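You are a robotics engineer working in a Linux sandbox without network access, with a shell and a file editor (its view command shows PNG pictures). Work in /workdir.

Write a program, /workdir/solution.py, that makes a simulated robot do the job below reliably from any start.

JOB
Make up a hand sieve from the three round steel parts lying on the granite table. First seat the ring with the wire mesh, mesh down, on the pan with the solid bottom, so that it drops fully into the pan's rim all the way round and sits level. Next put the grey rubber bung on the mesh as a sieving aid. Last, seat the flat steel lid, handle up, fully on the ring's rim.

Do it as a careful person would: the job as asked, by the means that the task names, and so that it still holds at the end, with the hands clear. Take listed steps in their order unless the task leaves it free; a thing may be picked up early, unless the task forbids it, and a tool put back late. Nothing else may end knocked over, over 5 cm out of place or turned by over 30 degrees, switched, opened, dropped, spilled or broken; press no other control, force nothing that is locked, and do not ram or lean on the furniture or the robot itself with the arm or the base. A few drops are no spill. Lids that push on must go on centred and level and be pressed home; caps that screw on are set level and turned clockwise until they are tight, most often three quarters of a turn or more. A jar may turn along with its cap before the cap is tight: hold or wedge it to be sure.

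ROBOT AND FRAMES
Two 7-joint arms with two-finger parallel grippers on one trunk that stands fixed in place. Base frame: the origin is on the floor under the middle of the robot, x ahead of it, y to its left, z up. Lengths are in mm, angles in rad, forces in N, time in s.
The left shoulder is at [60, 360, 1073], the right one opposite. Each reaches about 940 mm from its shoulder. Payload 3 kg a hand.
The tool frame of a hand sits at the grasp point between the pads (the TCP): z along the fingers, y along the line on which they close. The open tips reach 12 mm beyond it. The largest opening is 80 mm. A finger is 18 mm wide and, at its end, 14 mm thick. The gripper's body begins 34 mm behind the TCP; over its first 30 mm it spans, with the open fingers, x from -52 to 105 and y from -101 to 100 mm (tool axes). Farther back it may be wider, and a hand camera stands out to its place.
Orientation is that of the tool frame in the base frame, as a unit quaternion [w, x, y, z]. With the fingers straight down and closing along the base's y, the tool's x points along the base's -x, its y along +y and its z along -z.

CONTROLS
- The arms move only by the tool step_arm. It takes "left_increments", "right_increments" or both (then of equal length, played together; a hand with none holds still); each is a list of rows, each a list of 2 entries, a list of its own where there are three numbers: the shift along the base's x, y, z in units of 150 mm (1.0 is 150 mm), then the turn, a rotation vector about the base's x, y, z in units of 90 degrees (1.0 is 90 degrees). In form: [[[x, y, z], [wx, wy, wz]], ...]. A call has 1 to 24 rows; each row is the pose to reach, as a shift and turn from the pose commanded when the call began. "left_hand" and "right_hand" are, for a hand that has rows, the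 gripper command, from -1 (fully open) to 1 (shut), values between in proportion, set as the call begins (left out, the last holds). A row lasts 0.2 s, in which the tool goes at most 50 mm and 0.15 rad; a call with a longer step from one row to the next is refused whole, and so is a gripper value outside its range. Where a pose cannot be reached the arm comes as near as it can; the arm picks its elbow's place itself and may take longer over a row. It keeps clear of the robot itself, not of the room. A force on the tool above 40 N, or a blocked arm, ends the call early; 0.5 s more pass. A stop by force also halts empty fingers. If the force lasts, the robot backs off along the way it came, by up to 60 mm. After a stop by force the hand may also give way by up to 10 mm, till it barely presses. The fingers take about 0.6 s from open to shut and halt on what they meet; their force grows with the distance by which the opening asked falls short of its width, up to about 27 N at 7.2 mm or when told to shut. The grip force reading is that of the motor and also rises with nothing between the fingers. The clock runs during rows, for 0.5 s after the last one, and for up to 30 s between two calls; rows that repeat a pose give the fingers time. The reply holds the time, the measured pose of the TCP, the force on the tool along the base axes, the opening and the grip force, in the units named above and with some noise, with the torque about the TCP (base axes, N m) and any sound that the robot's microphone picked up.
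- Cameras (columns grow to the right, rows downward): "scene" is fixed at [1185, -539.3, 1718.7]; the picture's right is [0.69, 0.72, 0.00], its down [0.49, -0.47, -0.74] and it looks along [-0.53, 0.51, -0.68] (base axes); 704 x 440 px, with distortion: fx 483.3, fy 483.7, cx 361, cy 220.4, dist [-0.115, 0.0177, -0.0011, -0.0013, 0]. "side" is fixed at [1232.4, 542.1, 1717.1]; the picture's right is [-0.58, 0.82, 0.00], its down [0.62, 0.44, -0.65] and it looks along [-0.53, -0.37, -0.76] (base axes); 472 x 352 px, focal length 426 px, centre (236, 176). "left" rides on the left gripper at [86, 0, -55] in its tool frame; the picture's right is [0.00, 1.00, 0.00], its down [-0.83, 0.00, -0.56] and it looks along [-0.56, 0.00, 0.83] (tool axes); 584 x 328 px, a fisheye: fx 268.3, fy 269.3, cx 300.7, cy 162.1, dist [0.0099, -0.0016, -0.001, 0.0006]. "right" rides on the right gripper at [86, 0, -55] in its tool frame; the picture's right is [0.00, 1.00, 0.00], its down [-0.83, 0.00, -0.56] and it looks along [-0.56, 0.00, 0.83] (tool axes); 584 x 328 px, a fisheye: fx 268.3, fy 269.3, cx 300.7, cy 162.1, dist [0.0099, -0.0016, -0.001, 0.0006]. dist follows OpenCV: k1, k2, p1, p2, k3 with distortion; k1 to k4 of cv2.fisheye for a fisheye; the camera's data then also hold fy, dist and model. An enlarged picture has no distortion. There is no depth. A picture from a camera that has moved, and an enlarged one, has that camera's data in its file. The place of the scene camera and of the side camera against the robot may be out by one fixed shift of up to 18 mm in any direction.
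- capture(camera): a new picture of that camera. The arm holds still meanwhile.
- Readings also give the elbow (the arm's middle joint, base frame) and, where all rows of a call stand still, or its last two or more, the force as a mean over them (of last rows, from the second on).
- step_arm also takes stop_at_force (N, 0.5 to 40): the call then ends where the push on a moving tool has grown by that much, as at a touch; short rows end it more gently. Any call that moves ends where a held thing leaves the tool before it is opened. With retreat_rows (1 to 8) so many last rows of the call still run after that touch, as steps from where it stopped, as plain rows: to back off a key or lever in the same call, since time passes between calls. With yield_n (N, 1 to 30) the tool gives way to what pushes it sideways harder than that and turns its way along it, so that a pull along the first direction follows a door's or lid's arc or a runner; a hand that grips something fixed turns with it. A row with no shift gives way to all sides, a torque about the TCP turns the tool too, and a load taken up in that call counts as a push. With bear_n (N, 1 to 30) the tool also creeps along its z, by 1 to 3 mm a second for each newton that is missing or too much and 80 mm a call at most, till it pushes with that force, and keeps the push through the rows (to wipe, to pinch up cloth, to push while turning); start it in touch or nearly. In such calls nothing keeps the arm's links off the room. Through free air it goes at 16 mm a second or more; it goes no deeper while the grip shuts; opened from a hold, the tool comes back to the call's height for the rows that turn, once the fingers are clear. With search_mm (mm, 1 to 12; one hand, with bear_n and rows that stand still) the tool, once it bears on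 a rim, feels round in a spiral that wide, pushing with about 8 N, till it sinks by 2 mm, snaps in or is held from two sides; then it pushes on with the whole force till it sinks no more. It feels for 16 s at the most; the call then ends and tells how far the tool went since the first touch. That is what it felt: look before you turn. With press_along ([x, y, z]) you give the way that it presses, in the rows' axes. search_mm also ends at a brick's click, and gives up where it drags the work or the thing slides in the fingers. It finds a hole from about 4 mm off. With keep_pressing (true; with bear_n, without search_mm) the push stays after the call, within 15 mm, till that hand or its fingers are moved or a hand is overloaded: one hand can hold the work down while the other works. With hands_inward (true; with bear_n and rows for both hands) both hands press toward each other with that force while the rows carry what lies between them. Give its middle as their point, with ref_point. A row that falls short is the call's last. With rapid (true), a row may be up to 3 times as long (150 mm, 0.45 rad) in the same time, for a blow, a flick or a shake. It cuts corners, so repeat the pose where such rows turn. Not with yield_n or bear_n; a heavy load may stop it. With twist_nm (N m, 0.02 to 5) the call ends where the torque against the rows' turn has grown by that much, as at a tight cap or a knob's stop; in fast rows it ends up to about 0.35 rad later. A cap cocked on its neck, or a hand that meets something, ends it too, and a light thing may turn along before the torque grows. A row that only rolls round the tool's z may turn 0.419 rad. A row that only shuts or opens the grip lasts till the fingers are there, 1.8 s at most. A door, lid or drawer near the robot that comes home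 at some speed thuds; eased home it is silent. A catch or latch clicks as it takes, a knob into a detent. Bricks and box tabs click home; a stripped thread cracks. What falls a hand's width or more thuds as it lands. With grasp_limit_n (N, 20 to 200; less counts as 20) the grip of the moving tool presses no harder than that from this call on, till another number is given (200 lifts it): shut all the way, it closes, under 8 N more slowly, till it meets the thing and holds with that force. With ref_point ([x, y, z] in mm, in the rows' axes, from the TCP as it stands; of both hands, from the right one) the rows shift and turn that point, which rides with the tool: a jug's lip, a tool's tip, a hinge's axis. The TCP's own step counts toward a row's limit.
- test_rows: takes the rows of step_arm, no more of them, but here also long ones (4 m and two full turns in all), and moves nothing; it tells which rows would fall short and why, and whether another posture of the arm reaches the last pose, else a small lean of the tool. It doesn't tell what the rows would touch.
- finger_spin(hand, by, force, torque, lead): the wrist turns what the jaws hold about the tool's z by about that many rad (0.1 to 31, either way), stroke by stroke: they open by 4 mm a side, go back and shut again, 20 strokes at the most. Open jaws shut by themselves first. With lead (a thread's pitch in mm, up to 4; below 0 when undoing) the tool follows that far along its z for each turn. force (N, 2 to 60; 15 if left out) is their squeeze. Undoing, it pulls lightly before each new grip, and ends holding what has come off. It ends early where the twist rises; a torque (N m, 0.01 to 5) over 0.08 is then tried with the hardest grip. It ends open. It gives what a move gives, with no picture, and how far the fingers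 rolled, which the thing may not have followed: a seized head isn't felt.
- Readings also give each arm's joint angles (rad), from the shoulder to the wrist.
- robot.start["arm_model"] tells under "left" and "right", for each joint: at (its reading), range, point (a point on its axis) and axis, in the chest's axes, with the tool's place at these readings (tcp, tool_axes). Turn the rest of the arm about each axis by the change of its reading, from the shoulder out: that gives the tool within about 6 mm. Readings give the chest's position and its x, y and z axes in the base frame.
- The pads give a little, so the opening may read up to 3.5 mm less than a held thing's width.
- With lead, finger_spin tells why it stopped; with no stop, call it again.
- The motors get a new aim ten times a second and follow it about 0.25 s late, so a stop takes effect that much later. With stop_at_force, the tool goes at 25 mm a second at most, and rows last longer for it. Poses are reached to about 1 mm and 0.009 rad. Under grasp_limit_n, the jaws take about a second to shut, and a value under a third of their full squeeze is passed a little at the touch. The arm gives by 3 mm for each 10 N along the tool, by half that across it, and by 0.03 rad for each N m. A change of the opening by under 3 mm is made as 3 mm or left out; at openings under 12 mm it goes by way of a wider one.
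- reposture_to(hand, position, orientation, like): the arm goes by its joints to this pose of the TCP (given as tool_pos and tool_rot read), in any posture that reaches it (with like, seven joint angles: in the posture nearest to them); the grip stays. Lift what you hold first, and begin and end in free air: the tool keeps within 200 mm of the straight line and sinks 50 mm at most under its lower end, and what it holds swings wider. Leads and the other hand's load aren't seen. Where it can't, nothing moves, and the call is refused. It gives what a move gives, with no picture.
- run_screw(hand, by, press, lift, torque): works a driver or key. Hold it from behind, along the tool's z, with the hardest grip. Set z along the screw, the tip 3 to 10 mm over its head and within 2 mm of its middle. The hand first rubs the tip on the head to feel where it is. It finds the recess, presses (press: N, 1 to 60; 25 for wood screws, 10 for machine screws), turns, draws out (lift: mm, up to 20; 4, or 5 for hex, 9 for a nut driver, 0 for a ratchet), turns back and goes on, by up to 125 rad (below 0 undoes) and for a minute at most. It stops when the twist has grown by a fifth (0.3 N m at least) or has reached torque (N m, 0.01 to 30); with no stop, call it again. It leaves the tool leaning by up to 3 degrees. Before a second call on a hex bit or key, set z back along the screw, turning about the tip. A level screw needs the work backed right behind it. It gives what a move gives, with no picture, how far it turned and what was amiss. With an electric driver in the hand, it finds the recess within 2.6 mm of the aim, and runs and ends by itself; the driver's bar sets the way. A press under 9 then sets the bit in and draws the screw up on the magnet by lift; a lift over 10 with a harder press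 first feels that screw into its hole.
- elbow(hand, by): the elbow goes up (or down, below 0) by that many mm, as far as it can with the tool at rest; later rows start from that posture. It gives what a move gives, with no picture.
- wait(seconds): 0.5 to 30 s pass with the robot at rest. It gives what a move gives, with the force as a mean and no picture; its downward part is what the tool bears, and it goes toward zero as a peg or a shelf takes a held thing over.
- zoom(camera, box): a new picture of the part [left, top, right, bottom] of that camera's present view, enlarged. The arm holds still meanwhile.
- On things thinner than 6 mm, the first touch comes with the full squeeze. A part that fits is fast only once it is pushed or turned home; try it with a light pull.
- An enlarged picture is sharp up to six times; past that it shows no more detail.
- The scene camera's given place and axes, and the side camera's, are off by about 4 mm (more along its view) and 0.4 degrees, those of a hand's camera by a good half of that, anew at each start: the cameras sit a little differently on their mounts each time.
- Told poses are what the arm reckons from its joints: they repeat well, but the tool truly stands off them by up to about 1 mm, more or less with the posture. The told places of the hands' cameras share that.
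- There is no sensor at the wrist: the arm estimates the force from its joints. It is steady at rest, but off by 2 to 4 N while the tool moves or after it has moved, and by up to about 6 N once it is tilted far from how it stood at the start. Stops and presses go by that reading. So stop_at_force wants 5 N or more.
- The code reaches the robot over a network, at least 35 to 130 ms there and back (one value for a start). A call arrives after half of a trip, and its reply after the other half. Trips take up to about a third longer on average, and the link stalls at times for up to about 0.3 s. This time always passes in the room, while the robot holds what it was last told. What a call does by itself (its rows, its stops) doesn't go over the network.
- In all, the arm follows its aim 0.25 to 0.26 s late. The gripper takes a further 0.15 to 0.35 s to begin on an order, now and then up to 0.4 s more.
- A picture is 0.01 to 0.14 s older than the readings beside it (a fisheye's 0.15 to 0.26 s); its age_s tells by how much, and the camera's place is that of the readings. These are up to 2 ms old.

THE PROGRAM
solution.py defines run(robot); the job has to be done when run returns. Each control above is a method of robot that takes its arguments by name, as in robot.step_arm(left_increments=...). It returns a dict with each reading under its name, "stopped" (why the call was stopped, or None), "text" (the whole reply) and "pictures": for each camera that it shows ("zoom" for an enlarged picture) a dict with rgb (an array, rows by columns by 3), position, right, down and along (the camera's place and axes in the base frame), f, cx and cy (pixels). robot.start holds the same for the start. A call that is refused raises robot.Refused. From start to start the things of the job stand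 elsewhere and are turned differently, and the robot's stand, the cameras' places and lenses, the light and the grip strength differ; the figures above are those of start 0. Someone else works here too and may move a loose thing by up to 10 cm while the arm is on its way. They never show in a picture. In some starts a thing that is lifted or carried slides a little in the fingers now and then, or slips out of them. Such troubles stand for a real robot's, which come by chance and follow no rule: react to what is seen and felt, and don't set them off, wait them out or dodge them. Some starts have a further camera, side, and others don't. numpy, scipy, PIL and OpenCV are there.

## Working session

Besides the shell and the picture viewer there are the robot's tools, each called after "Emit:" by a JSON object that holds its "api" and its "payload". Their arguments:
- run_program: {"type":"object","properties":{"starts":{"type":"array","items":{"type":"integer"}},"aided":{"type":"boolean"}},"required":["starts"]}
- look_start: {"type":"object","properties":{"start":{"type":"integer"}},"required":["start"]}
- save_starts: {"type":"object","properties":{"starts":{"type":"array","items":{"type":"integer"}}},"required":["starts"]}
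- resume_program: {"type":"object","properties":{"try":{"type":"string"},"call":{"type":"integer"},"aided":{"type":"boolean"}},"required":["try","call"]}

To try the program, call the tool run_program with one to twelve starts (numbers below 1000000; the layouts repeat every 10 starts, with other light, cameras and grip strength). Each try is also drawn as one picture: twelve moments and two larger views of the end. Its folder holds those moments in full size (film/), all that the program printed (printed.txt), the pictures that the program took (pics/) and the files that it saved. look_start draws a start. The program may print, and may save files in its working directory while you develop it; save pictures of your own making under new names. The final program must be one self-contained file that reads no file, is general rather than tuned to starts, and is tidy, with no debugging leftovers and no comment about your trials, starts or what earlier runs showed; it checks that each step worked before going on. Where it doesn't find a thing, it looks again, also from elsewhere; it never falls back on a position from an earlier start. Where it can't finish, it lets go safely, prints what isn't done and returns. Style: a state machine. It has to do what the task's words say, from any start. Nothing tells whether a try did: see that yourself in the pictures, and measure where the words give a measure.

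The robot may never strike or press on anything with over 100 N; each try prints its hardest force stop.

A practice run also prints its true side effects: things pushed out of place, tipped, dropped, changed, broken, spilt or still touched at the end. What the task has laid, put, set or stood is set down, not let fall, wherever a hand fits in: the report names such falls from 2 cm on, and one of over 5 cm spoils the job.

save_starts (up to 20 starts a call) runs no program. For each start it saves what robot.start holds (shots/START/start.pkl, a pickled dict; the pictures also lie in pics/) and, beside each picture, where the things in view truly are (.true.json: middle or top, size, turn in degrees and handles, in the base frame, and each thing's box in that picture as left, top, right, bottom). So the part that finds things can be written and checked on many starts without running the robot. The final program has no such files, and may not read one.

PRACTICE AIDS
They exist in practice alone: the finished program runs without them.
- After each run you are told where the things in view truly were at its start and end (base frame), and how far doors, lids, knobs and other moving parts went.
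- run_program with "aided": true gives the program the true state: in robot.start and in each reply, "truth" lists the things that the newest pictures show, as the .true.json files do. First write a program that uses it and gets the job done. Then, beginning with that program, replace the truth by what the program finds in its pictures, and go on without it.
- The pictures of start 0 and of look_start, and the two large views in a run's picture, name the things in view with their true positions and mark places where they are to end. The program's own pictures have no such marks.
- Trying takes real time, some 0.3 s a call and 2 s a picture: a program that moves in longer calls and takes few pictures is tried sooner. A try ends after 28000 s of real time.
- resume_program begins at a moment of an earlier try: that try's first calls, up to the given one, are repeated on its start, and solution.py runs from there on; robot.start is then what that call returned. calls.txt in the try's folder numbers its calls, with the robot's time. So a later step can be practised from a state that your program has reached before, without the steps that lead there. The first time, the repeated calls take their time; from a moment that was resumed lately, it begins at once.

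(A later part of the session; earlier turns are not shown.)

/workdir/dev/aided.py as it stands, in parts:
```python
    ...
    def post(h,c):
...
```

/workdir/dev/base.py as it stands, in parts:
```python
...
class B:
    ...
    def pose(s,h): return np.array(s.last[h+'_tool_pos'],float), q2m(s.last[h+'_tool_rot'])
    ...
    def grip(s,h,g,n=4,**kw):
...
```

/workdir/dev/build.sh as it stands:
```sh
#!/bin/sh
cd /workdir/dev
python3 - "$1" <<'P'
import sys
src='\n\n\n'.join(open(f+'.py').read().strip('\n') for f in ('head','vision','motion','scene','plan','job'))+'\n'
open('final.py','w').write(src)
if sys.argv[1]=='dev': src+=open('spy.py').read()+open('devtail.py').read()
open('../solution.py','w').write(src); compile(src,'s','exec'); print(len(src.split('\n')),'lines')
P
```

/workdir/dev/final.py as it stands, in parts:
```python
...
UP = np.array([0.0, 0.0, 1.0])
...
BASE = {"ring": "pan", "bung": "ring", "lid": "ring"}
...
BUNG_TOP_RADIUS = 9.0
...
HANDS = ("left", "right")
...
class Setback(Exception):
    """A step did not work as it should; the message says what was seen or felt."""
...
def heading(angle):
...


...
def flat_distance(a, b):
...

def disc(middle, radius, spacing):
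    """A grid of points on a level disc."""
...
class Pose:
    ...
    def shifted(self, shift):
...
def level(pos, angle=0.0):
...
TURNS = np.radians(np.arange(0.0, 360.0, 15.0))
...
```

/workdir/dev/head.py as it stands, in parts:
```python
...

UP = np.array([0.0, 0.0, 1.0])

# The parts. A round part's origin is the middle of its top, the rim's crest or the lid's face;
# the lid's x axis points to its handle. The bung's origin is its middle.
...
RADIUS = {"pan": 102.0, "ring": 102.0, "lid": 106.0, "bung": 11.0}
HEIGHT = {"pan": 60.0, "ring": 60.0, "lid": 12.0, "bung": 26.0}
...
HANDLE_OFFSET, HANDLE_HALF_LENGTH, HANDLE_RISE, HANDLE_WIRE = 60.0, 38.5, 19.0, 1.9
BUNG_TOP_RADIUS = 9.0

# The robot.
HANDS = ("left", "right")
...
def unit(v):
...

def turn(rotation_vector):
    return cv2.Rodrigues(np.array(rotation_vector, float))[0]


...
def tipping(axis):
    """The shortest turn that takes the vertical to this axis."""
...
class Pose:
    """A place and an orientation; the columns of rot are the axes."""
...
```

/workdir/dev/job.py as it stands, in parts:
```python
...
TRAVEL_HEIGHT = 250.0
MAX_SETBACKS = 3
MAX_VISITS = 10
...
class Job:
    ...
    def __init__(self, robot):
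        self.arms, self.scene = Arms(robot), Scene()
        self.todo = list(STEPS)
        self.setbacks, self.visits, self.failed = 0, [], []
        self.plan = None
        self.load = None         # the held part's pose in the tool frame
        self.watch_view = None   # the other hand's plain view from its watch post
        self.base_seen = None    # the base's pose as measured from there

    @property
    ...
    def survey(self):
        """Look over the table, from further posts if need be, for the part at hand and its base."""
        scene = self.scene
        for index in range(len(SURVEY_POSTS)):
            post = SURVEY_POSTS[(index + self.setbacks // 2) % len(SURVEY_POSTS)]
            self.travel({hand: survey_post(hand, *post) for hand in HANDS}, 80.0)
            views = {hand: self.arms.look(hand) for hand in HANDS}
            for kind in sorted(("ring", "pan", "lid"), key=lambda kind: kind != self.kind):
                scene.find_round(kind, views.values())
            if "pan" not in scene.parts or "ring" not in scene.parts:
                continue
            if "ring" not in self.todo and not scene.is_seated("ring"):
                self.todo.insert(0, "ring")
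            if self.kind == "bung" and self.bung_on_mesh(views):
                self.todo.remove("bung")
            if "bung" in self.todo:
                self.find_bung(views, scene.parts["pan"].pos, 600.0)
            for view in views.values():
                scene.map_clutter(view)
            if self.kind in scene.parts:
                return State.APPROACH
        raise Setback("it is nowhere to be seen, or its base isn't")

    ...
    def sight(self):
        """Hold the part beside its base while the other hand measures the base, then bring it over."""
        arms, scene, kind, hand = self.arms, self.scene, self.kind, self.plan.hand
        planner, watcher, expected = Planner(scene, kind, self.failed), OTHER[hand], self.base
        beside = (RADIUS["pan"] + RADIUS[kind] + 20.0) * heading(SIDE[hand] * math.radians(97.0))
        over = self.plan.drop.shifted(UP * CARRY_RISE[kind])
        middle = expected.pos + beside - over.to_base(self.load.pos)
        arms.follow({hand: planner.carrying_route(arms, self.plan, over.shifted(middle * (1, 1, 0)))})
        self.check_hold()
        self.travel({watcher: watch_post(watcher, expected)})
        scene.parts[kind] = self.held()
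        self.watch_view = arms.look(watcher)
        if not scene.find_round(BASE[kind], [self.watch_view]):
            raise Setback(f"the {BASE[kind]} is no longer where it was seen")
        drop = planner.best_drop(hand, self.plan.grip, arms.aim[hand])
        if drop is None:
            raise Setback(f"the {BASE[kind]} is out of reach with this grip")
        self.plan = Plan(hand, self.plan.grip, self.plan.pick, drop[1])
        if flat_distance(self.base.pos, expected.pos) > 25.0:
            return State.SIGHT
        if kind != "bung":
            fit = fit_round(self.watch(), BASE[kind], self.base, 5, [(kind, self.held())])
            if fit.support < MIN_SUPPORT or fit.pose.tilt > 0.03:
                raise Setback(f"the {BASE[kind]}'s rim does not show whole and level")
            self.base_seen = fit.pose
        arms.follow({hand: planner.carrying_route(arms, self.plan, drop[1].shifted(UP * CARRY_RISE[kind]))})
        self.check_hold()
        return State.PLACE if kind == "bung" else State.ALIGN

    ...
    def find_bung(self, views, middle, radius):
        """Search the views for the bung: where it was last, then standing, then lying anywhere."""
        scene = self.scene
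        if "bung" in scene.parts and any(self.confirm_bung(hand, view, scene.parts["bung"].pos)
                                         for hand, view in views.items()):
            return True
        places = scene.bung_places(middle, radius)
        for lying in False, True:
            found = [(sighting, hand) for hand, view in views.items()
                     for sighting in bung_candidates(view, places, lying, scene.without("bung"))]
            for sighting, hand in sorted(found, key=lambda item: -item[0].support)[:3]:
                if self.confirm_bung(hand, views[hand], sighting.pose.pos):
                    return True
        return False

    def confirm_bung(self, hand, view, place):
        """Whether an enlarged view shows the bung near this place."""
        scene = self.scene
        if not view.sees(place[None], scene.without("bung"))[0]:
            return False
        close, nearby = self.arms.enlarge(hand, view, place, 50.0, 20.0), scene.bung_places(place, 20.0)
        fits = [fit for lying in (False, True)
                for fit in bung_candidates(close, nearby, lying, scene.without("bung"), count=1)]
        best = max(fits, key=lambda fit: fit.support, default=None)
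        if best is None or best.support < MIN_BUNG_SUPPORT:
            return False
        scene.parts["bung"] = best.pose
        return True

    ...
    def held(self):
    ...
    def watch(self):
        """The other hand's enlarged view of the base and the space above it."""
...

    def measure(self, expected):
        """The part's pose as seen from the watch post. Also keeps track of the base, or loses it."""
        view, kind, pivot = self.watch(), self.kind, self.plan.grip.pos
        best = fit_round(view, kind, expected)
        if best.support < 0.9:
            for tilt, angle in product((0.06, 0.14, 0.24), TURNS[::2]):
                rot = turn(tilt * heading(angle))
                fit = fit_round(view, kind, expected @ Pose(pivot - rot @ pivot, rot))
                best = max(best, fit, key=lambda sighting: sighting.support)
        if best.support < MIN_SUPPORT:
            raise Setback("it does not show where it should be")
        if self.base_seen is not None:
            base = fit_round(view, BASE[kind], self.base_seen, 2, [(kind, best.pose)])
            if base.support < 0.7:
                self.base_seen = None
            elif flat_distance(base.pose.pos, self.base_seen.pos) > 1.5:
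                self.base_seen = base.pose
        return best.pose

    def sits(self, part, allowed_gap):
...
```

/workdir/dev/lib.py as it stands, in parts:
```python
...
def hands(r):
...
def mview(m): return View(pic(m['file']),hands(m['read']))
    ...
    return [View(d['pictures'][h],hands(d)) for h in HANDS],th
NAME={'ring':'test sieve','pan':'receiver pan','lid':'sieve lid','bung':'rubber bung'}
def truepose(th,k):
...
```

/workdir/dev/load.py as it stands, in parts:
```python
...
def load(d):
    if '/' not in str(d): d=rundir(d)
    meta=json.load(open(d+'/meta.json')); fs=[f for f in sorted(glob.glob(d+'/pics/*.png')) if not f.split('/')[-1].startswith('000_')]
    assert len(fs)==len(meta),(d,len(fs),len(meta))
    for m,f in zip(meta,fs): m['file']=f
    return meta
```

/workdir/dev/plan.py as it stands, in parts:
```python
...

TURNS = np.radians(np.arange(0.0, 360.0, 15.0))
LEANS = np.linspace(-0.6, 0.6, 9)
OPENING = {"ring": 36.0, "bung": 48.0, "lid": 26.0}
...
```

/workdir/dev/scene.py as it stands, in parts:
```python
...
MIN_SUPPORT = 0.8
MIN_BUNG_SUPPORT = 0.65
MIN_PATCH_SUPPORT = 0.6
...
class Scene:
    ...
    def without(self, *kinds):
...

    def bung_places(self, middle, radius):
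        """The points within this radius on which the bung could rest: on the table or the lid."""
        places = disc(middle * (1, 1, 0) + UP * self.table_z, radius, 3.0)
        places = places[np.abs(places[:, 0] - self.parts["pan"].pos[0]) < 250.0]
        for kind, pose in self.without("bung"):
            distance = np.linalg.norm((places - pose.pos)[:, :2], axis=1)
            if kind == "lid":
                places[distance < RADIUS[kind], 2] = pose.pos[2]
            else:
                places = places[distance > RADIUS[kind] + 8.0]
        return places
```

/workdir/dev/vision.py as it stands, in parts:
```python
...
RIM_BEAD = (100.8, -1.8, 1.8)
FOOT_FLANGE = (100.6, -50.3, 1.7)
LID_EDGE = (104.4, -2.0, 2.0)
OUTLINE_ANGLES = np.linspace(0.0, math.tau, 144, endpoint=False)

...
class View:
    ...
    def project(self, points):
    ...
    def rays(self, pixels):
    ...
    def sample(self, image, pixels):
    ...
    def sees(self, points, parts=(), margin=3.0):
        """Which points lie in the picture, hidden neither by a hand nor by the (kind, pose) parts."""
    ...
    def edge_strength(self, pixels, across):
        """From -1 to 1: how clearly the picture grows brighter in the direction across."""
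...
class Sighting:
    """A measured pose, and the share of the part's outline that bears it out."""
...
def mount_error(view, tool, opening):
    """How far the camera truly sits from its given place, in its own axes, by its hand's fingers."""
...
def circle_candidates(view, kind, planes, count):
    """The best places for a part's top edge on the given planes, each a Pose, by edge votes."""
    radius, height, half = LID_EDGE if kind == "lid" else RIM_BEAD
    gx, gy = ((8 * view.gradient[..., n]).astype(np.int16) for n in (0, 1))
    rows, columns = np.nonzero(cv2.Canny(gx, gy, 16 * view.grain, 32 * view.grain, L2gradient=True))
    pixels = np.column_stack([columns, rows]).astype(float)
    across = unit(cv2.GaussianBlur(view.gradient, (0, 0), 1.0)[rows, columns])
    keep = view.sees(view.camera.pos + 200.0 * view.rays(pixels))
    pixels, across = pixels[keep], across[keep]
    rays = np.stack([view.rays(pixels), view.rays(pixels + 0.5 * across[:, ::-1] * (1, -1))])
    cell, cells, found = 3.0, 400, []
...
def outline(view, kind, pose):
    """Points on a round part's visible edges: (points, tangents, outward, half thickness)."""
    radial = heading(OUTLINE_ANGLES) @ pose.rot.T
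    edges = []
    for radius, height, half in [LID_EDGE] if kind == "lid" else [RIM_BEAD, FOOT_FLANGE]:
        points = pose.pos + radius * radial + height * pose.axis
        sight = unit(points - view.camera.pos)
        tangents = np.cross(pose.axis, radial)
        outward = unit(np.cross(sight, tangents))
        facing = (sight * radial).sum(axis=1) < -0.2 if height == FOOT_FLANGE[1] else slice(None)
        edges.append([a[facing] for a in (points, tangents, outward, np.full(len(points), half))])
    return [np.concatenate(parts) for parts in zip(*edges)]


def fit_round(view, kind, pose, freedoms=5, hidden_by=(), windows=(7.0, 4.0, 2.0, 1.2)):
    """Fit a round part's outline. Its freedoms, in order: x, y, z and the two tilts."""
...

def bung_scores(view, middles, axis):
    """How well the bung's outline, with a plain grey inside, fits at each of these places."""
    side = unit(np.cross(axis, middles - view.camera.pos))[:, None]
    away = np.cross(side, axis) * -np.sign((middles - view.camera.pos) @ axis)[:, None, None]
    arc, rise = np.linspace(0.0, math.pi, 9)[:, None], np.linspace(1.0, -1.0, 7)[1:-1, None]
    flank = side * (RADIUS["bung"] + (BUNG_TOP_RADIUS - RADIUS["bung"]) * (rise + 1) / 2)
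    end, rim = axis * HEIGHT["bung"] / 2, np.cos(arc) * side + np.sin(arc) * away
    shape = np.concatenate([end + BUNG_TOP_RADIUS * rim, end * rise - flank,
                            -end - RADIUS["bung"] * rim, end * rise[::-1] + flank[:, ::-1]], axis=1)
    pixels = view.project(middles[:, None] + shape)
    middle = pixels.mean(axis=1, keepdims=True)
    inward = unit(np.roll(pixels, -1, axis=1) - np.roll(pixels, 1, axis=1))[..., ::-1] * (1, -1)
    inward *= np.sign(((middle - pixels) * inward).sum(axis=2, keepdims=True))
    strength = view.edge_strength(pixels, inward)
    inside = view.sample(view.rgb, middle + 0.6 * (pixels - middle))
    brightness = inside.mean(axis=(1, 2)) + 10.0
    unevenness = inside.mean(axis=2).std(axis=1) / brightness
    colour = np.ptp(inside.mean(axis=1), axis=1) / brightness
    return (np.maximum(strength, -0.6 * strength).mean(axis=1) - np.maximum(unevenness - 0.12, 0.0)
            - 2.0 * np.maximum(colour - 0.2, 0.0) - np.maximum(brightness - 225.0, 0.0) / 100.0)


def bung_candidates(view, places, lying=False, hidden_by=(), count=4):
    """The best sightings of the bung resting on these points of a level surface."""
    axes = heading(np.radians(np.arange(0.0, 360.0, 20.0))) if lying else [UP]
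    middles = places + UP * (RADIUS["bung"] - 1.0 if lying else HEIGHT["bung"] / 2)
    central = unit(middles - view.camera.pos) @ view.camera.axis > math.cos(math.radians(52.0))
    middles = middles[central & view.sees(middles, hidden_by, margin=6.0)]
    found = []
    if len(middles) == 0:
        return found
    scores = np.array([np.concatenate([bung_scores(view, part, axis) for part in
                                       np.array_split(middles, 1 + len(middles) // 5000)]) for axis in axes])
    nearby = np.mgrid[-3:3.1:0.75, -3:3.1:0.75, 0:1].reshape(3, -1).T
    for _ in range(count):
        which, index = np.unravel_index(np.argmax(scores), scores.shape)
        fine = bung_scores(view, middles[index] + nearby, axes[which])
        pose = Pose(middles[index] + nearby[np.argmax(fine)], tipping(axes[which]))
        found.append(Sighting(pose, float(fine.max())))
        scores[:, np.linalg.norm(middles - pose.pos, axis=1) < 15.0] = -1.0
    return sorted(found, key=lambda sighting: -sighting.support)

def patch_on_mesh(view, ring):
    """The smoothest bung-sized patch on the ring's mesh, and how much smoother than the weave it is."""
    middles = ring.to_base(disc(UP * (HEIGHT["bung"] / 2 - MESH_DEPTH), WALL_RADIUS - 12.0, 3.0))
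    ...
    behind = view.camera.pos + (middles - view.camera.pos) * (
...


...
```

View /workdir/v/d3.png

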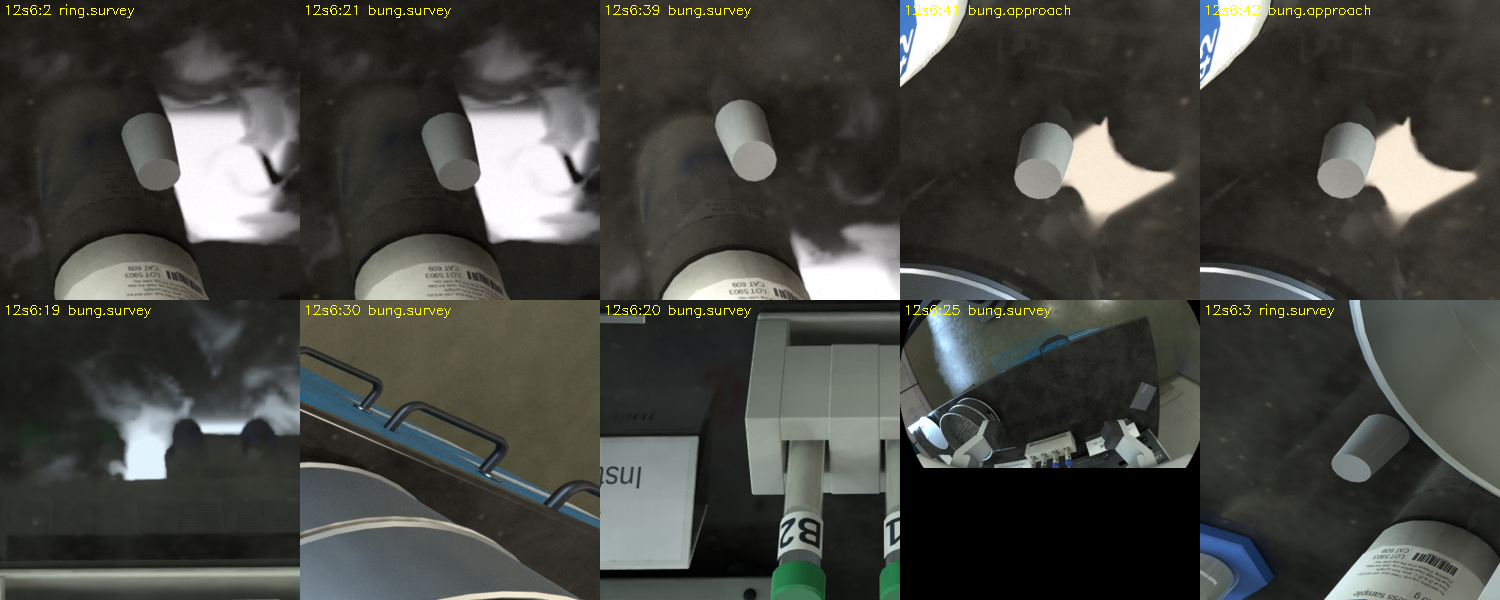

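```bash
cd /workdir && cat > dev/bset.py <<'E'
from lib import *
def allviews(runs,kinds=('zoom',),pred=lambda m:True):
    for d in sorted(glob.glob('/workdir/runs/*')):
        if int(d.split('/')[-1][:3]) not in runs or not os.path.exists(d+'/meta.json'): continue
        try: M=load(d)
        except AssertionError: continue
        dl={}
        for i,m in enumerate(M):
            if m['cam'] not in HANDS: continue
            h=HANDS.index(m['cam'])
            if m['cam'] not in dl and m['kind']=='capture':
                v=mview(m)
                if v.hands[h][1]>75: dl[m['cam']]=mount_error(v,*v.hands[h])[0]
            if m['kind'] not in kinds or m['cam'] not in dl or not pred(m): continue
            v=mview(m); v.camera=v.camera.shifted(v.camera.rot@dl[m['cam']])
            yield d.split('/')[-1],i,m,v
def bungset(runs):
    P,N=[],[]
    for d,i,m,v in allviews(runs,pred=lambda m:'confirm_bung' in m['stack'] or 'find_bung' in m['stack']):
        ray=v.camera.axis; aim=v.camera.pos+v.rays(np.array(v.size)/2.)*(883-v.camera.pos[2])/v.rays(np.array(v.size)/2.)[2]
        t=m['truth'].get('rubber bung'); c=t and np.array(t['centre'])
        if t and flat_distance(c,aim)<30: P.append((d,i,v,c,t['tilt']))
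        else: N.append((d,i,v,aim,0))
    return P,N
E
cd dev && cat > t9.py <<'E'
from bset import *
P,N=bungset(range(2,13)); print(len(P),len(N))
ims=[]
for d,i,v,c,t in P:
    ppm=np.linalg.norm(np.diff(v.project(c+np.outer((0,1),v.camera.rot[:,0])),axis=0))
    f=bung_candidates(v,disc(c*(1,1,0)+UP*870,20,3.),count=1)
    print(d,i,round(ppm,1),round(v.grain,1),f and (round(f[0].support,2),(f[0].pose.pos-c).round(1)))
    if not f: continue
    p=f[0].pose.pos; u=v.project(p[None])[0]; z=240/(44*ppm)
    A=np.array([[z,0,120-z*u[0]],[0,z,120-z*u[1]]]); im=cv2.warpAffine(v.rgb[:,:,::-1].astype(np.uint8),A,(240,240),flags=cv2.INTER_CUBIC)
    for r,h in (BUNG_TOP_RADIUS,13),(11,-13):
        for q in v.project(p+r*heading(TURNS)+UP*h): cv2.circle(im,tuple(np.round(A@[*q,1]).astype(int).tolist()),1,(0,255,0),-1)
    ims.append(im)
ims=ims[:14]
while len(ims)%7: ims.append(ims[0]*0)
cv2.imwrite('/workdir/v/d4.png',np.vstack([np.hstack(ims[k:k+7]) for k in range(0,len(ims),7)]))
E
python3 t9.py
```

```text
24 265
009_start4 2 5.1 0.8 (0.83, array([-2. ,  0.2,  0. ]))
009_start4 12 4.7 0.8 (0.91, array([-1.2, -0.5,  0. ]))
010_start0 2 5.0 0.7 (0.92, array([0.2, 0.2, 0. ]))
010_start0 11 4.8 0.7 (0.9, array([0.2, 1. , 0. ]))
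011_start0 2 5.1 0.7 (0.92, array([0.2, 0.2, 0. ]))
011_start0 27 4.0 0.5 (0.69, array([ 2.5, -1.2,  0. ]))
011_start0 53 3.4 0.5 (0.33, array([-20.,   7.,   0.]))
011_start6 2 4.6 0.8 (0.34, array([-2.8, -1.2,  0. ]))
011_start6 27 4.0 0.5 (0.43, array([-5.8,  4. ,  0. ]))
011_start7 2 4.8 0.5 (0.95, array([ 1. , -1.2,  0. ]))
011_start7 24 4.0 0.5 (0.68, array([ 1., -2.,  0.]))
011_start7 29 3.6 0.5 (0.23, array([-20.,   1.,   0.]))
011_start7 30 4.3 0.5 (0.93, array([1. , 0.2, 0. ]))
011_start7 31 4.2 0.5 (0.94, array([1. , 0.2, 0. ]))
012_start4 2 5.3 0.8 (0.82, array([-2.,  1.,  0.]))
012_start4 11 5.0 0.8 (0.91, array([-2. , -0.5,  0. ]))
012_start6 2 4.6 0.8 (0.38, array([-2. , -0.5,  0. ]))
012_start6 3 4.0 0.5 (0.24, array([13.8, 10.8,  0. ]))
012_start6 5 4.6 0.8 (0.37, array([-2. , -0.5,  0. ]))
012_start6 7 4.0 0.5 (0.35, array([-5. ,  3.2,  0. ]))
012_start6 21 4.6 0.8 (0.35, array([-2. , -1.2,  0. ]))
012_start6 39 4.7 0.7 (0.57, array([ 1. , -0.5,  0. ]))
012_start6 41 4.9 0.7 (0.7, array([ 0.2, -0.5,  0. ]))
012_start6 42 4.9 0.7 (0.7, array([ 0.2, -0.5,  0. ]))
```

View /workdir/v/d4.png

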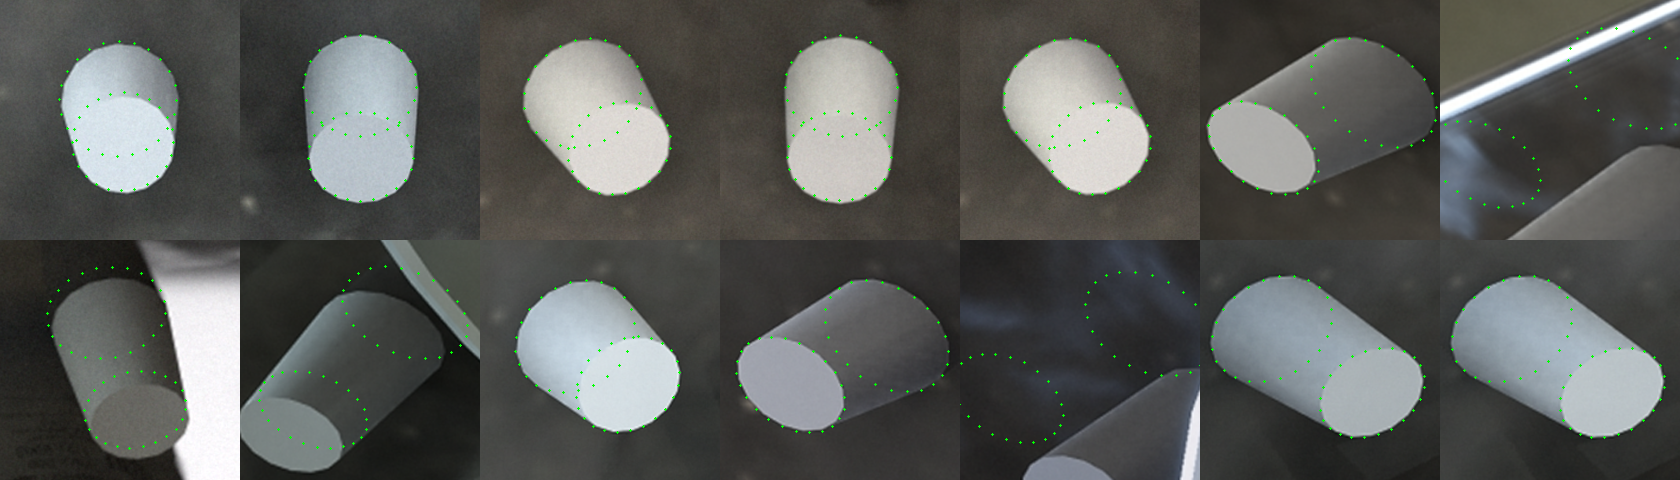

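```bash
cd /workdir/dev && python3 - <<'E'
p='vision.py'; s=open(p).read()
a=s.index("def bung_scores"); b=s.index("def patch_on_mesh")
new='''def bung_scores(view, middles, axis):
    """How well the bung's outline, with a smooth grey inside, fits at each of these places."""
    sight = middles - view.camera.pos
    side = unit(np.cross(axis, sight))[:, None]
    away = np.cross(side, axis) * -np.sign(sight @ axis)[:, None, None]
    arc, rise = np.linspace(0.0, math.pi, 9)[:, None], np.linspace(1.0, -1.0, 7)[1:-1, None]
    flank = side * (RADIUS["bung"] + (BUNG_TOP_RADIUS - RADIUS["bung"]) * (rise + 1) / 2)
    end, rim = axis * HEIGHT["bung"] / 2, np.cos(arc) * side + np.sin(arc) * away
    shape = np.concatenate([end + BUNG_TOP_RADIUS * rim, end * rise - flank,
                            -end - RADIUS["bung"] * rim, end * rise[::-1] + flank[:, ::-1]], axis=1)
    pixels = view.project(middles[:, None] + shape)
    middle = pixels.mean(axis=1, keepdims=True)
    inward = normal(np.roll(pixels, -1, axis=1) - np.roll(pixels, 1, axis=1))
    inward *= np.sign(((middle - pixels) * inward).sum(axis=2, keepdims=True))
    strength = view.edge_strength(pixels, inward)
    inside = view.sample(view.rgb, middle + 0.6 * (pixels - middle))
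    brightness = inside.mean(axis=(1, 2)) + 10.0
    roughness = np.abs(np.diff(inside.mean(axis=2), axis=1)).mean(axis=1) / brightness
    colour = np.ptp(inside.mean(axis=1), axis=1) / brightness
    flaws = np.array([3.0 * (roughness - 0.07), 2.0 * (colour - 0.2), (brightness - 225.0) / 100.0])
    return np.maximum(strength, -0.75 * strength).mean(axis=1) - np.maximum(flaws, 0.0).sum(axis=0)


def bung_candidates(view, places, lying=False, hidden_by=(), count=4):
    """The best sightings of the bung resting on these points of a level surface."""
    middles = places + UP * (RADIUS["bung"] - 1.0 if lying else HEIGHT["bung"] / 2)
    central = unit(middles - view.camera.pos) @ view.camera.axis > math.cos(math.radians(52.0))
    middles = middles[central & view.sees(middles, hidden_by, margin=6.0)]
    if len(middles) == 0:
        return []

    def axis(angle):
        return unit(heading(angle) - BUNG_TAPER * UP) if lying else UP

    angles, batches = TURNS if lying else [0.0], np.array_split(middles, 1 + len(middles) // 5000)
    scores = np.array([np.concatenate([bung_scores(view, batch, axis(angle)) for batch in batches])
                       for angle in angles])
    found = []
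    for _ in range(count):
        which, index = np.unravel_index(np.argmax(scores), scores.shape)
        angle, middle = angles[which], middles[index]
        for step in 0.75, 0.25:
            nearby = disc(middle, 5.0 * step, step)
            trials = angle + 0.1 * step * np.array([0.0, -1.0, 1.0] if lying else [0.0])
            fine = np.array([bung_scores(view, nearby, axis(trial)) for trial in trials])
            which, index = np.unravel_index(np.argmax(fine), fine.shape)
            angle, middle = trials[which], nearby[index]
        found.append(Sighting(Pose(middle, tipping(axis(angle))), float(fine.max())))
        scores[:, np.linalg.norm(middles - middle, axis=1) < 15.0] = -1.0
    return sorted(found, key=lambda sighting: -sighting.support)


'''
s=s[:a]+new+s[b:]
open(p,'w').write(s)
p='head.py'; s=open(p).read()
s=s.replace("BUNG_TOP_RADIUS = 9.0\n","BUNG_TOP_RADIUS = 9.0\nBUNG_TAPER = (RADIUS[\"bung\"] - BUNG_TOP_RADIUS) / HEIGHT[\"bung\"]\n")
s=s.replace("UP = np.array([0.0, 0.0, 1.0])\n","UP = np.array([0.0, 0.0, 1.0])\nTURNS = np.radians(np.arange(0.0, 360.0, 15.0))\n")
s=s.replace("def turn(rotation_vector):",'''def normal(v):
    """Unit vectors at right angles to these plane ones."""
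    return unit(v)[..., ::-1] * (1, -1)


def turn(rotation_vector):''')
open(p,'w').write(s)
p='plan.py'; s=open(p).read()
s=s.replace("TURNS = np.radians(np.arange(0.0, 360.0, 15.0))\n","")
open(p,'w').write(s)
E
cat > t9.py <<'E'
from bset import *
P,N=bungset(range(2,int(sys.argv[1]))); print(len(P),len(N))
def best(v,c):
    return [max([f.support for f in bung_candidates(v,disc(c*(1,1,0)+UP*870,15,1.),l,count=2)],default=-1) for l in (0,1)]
t=time.time()
for d,i,v,c,tl in P: print(d[:3]+d[9:],i,np.round(best(v,c),2),end=' | ')
print(time.time()-t)
R=sorted([(np.round(best(v,c),2).tolist(),d,i) for d,i,v,c,tl in N[::int(sys.argv[2])]],key=lambda r:-max(r[0]))
print(R[:10])
E
python3 t9.py 13 1
```

```text
24 265
0094 2 [0.91 0.39] | 0094 12 [0.91 0.56] | 0100 2 [0.93 0.56] | 0100 11 [0.92 0.57] | 0110 2 [0.93 0.56] | 0110 27 [0.92 0.66] | 0110 53 [0.92 0.54] | 0116 2 [0.81 0.8 ] | 0116 27 [0.91 0.61] | 0117 2 [0.95 0.6 ] | 0117 24 [0.89 0.73] | 0117 29 [0.19 0.39] | 0117 30 [0.94 0.72] | 0117 31 [0.94 0.72] | 0124 2 [0.91 0.41] | 0124 11 [0.92 0.53] | 0126 2 [0.8  0.79] | 0126 3 [0.91 0.61] | 0126 5 [0.8  0.79] | 0126 7 [0.91 0.63] | 0126 21 [0.8  0.79] | 0126 39 [0.88 0.64] | 0126 41 [0.82 0.45] | 0126 42 [0.82 0.44] | 2.9715731143951416
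[([0.43, 0.62], '009_start4', 204), ([0.41, 0.61], '009_start4', 229), ([0.55, 0.61], '010_start0', 29), ([0.39, 0.61], '010_start0', 59), ([0.59, 0.6], '010_start0', 50), ([0.32, 0.6], '010_start0', 54), ([0.6, 0.59], '010_start0', 75), ([0.31, 0.6], '010_start0', 80), ([0.31, 0.59], '010_start0', 31), ([0.36, 0.59], '010_start0', 34)]
```

```bash
cd /workdir/dev && python3 - <<'E'
p='vision.py'; s=open(p).read()
s=s.replace('''OUTLINE_ANGLES =''','''EDGES = {"pan": (RIM_BEAD, FOOT_FLANGE), "ring": (RIM_BEAD, FOOT_FLANGE), "lid": (LID_EDGE,),
         "rim": (RIM_BEAD,), "foot": (FOOT_FLANGE,)}
OUTLINE_ANGLES =''',1)
s=s.replace('''in [LID_EDGE] if kind == "lid" else [RIM_BEAD, FOOT_FLANGE]:''','in EDGES[kind]:')
s=s.replace('''radius, height, half = LID_EDGE if kind == "lid" else RIM_BEAD''','radius, height, half = EDGES[kind][0]')
open(p,'w').write(s)
E
cat > cal2.py <<'E'
from bset import *
def tp(t,k):
    c=np.array(t[NAME[k]]['centre']); return level(c+UP*(-4 if k=='lid' else 30))
G={}; cnt={}
for d,i,m,v in allviews(range(int(sys.argv[1]),int(sys.argv[2])),pred=lambda m:'watch' in m['stack']):
    key=(d,m['tag']); cnt[key]=cnt.get(key,0)+1
    if cnt[key]>3: continue
    P={k:tp(m['truth'],k) for k in ('pan','ring','lid') if NAME[k] in m['truth'] and m['truth'][NAME[k]]['tilt']<1.5}
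    kind,state=m['tag'].split('.'); k=BASE[kind] if state=='sight' else kind
    if k not in P: continue
    p=P[k]; hid=[(kind,P[kind])] if state=='sight' and kind in P else []
    for e in ([k,'rim'] if k!='lid' else [k]):
        f=fit_round(v,e,p,5,hid); ray=unit(p.pos-v.camera.pos); er=f.pose.pos-p.pos; fl=unit(ray*(1,1,0))
        G.setdefault((k,state,e),[]).append((er@ray,er@fl,er@np.cross(UP,fl),er[2],math.degrees(f.pose.axis@fl),math.degrees(f.pose.axis@np.cross(UP,fl)),f.support))
print('along, flat, side, z, tilt-away, tilt-side, support')
for k in sorted(G):
    a=np.array(G[k]); print(k,len(a),a.mean(0).round(2),'sd',a.std(0).round(1),'minsup',a[:,-1].min().round(2))
E
python3 cal2.py 9 13
```

```text
along, flat, side, z, tilt-away, tilt-side, support
('lid', 'align', 'lid') 6 [ 0.9   1.03 -1.41 -0.16  0.18  0.28  0.96] sd [0.5 0.4 0.3 1.  0.3 0.3 0. ] minsup 0.92
('lid', 'seat', 'lid') 2 [ 0.7   0.88 -1.24 -0.08  0.46  0.2   0.99] sd [0.2 0.4 0.  0.7 0.1 0.1 0. ] minsup 0.97
('lid', 'verify', 'lid') 2 [ 0.9   1.15 -1.38 -0.07  0.39  0.17  0.97] sd [0.4 0.1 0.3 0.7 0.1 0.1 0. ] minsup 0.97
('pan', 'sight', 'pan') 13 [-0.68 -0.16 -0.33  0.76 -0.07 -0.05  1.  ] sd [0.6 1.4 1.1 0.9 0.2 0.1 0. ] minsup 1.0
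('pan', 'sight', 'rim') 13 [-0.71 -0.19 -0.36  0.78 -0.07 -0.07  1.  ] sd [0.6 1.4 1.1 0.9 0.2 0.1 0. ] minsup 1.0
('ring', 'align', 'rim') 18 [-0.27  0.16 -0.1   0.61 -0.11 -0.25  0.95] sd [0.7 1.3 0.9 0.9 0.3 0.2 0. ] minsup 0.9
('ring', 'align', 'ring') 18 [-0.6  -0.13 -0.09  0.77  0.02 -0.27  0.95] sd [0.8 1.4 0.9 0.9 0.3 0.2 0. ] minsup 0.92
('ring', 'seat', 'rim') 10 [ 0.25  0.59  0.29  0.27  0.26 -0.16  0.97] sd [0.8 1.3 0.8 0.6 0.2 0.1 0. ] minsup 0.94
('ring', 'seat', 'ring') 10 [-0.02  0.37  0.29  0.43  0.37 -0.15  0.94] sd [0.9 1.3 0.8 0.6 0.2 0.1 0. ] minsup 0.9
('ring', 'sight', 'rim') 5 [ 1.34  1.46 -1.51 -0.4   0.05  0.19  1.  ] sd [0.6 0.2 0.6 0.7 0.1 0.1 0. ] minsup 1.0
('ring', 'sight', 'ring') 5 [ 0.91  1.14 -1.51 -0.11  0.12  0.2   0.88] sd [0.6 0.2 0.6 0.7 0.1 0.1 0. ] minsup 0.85
('ring', 'verify', 'rim') 4 [ 0.02 -0.25  0.63 -0.3   0.3  -0.24  0.99] sd [0.5 1.2 0.8 1.  0.1 0.1 0. ] minsup 0.99
('ring', 'verify', 'ring') 4 [-0.31 -0.5   0.63 -0.09  0.38 -0.24  0.95] sd [0.5 1.2 0.8 1.  0.1 0.1 0. ] minsup 0.92
```

```bash
cd /workdir/dev && python3 - <<'E'
p='job.py'; s=open(p).read()
def rep(a,b):
    global s
    assert s.count(a)==1,a
    s=s.replace(a,b)
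rep('''            fit = fit_round(self.watch(), BASE[kind], self.base, 5, [(kind, self.held())])
            if fit.support < MIN_SUPPORT or fit.pose.tilt > 0.03:
                raise Setback(f"the {BASE[kind]}'s rim does not show whole and level")
            self.base_seen = fit.pose
''','''            self.measure_base()
''')
rep('''    def measure(self, expected):
        """The part's pose as seen from the watch post. Also keeps track of the base, or loses it."""
        view, kind, pivot = self.watch(), self.kind, self.plan.grip.pos
        best = fit_round(view, kind, expected)
''','''    def measure_base(self):
        """Measure the base's rim, and the pan's foot, which stays in sight under the part."""
        view, hidden_by = self.watch(), [(self.kind, self.held())]
        rim = fit_round(view, "rim", self.base, 5, hidden_by)
        if rim.support < MIN_SUPPORT or rim.pose.tilt > 0.03:
            raise Setback(f"the {BASE[self.kind]}'s rim does not show whole and level")
        pan = rim.pose.shifted(self.scene.parts["pan"].pos - self.base.pos)
        self.base_seen, self.foot_seen = rim.pose, fit_round(view, "foot", pan, 2, hidden_by).pose

    def measure(self, expected):
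        """The part's pose as seen from the watch post. Also keeps track of the base, or loses it."""
        view, kind, pivot = self.watch(), self.kind, self.plan.grip.pos
        edge = "lid" if kind == "lid" else "rim"
        best = fit_round(view, edge, expected)
''')
rep("fit = fit_round(view, kind, expected @ Pose","fit = fit_round(view, edge, expected @ Pose")
rep('''        if self.base_seen is not None:
            base = fit_round(view, BASE[kind], self.base_seen, 2, [(kind, best.pose)])
            if base.support < 0.7:
                self.base_seen = None
            elif flat_distance(base.pose.pos, self.base_seen.pos) > 1.5:
                self.base_seen = base.pose
        return best.pose
''','''        foot = fit_round(view, "foot", self.foot_seen, 2, [(kind, best.pose)])
        if foot.support < 0.7:
            self.base_seen = None
        elif self.base_seen and flat_distance(foot.pose.pos, self.foot_seen.pos) > 0.6:
            self.base_seen = self.base_seen.shifted(foot.pose.pos - self.foot_seen.pos)
            self.foot_seen = foot.pose
        return best.pose
''')
rep('''        self.base_seen = None    # the base's pose as measured from there
''','''        self.base_seen = None    # the base's pose as measured from there, by its rim
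        self.foot_seen = None    # the pan's pose as measured from there, by its foot
''')
rep('''scene.bung_places(place, 20.0)
        fits = [fit for lying in (False, True)
                for fit in bung_candidates(close, nearby, lying, scene.without("bung"), count=1)]
        best = max(fits, key=lambda fit: fit.support, default=None)
''','''scene.bung_places(place, 16.0, 1.0)
        fits = [fit for lying in (False, True)
                for fit in bung_candidates(close, nearby, lying, scene.without("bung"), count=2)]
        best = max(fits, key=lambda fit: fit.support - 0.05 * fit.pose.tilt, default=None)
''')
rep("places = scene.bung_places(middle, radius)","places = scene.bung_places(middle, radius, 3.0)")
rep("MAX_SETBACKS = 3","MAX_SETBACKS = 5")
open(p,'w').write(s)
p='scene.py'; s=open(p).read()
rep("def bung_places(self, middle, radius):","def bung_places(self, middle, radius, spacing):")
rep("self.table_z, radius, 3.0)","self.table_z, radius, spacing)")
rep("MIN_BUNG_SUPPORT = 0.65","MIN_BUNG_SUPPORT = 0.7")
open(p,'w').write(s)
E
sh build.sh dev
cat > sm.py <<'E'
# compact summary of runs: sm.py 13 14 ...
import sys,glob,re
for r in sys.argv[1:]:
  for d in sorted(glob.glob(f'/workdir/runs/{int(r):03d}_*')):
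    L=open(d+'/log.txt').read().split('\n'); out=[]; last=None
    for l in L:
        if l.startswith('== '):
            k,s=l[3:].split('.')
            if k!=last: out.append('\n   '+k+':'); last=k
            out.append({'survey':'SURVEY','approach':'ap','grasp':'gr','sight':'si','align':'al','seat':'se','place':'pl','release':'re','verify':'ve','recover':'RECOVER'}[s]); st=s
        elif l.startswith('SETBACK'): out.append('['+l[8:70]+']')
        elif 'measured' in l:
            m=re.search(r'off([\d.]+) gap(-?[\d.]+)',l); out[-1]+=f'({m[1]},{m[2]})' if m else '(lost)'
        elif 'patch' in l: out[-1]+='(p'+l.split()[1]+')'
        elif 'bung zoom up' in l: out[-1]+='<'+(l.split('up')[1].strip()[:4] or '-')+'>'
        elif 'Traceback' in l: out.append('CRASH')
        elif 'sound' in l or 'heard' in l: out.append('{'+l[-50:]+'}')
    print(d.split('/')[-1],*out)
E
```

```text
1413 lines
```

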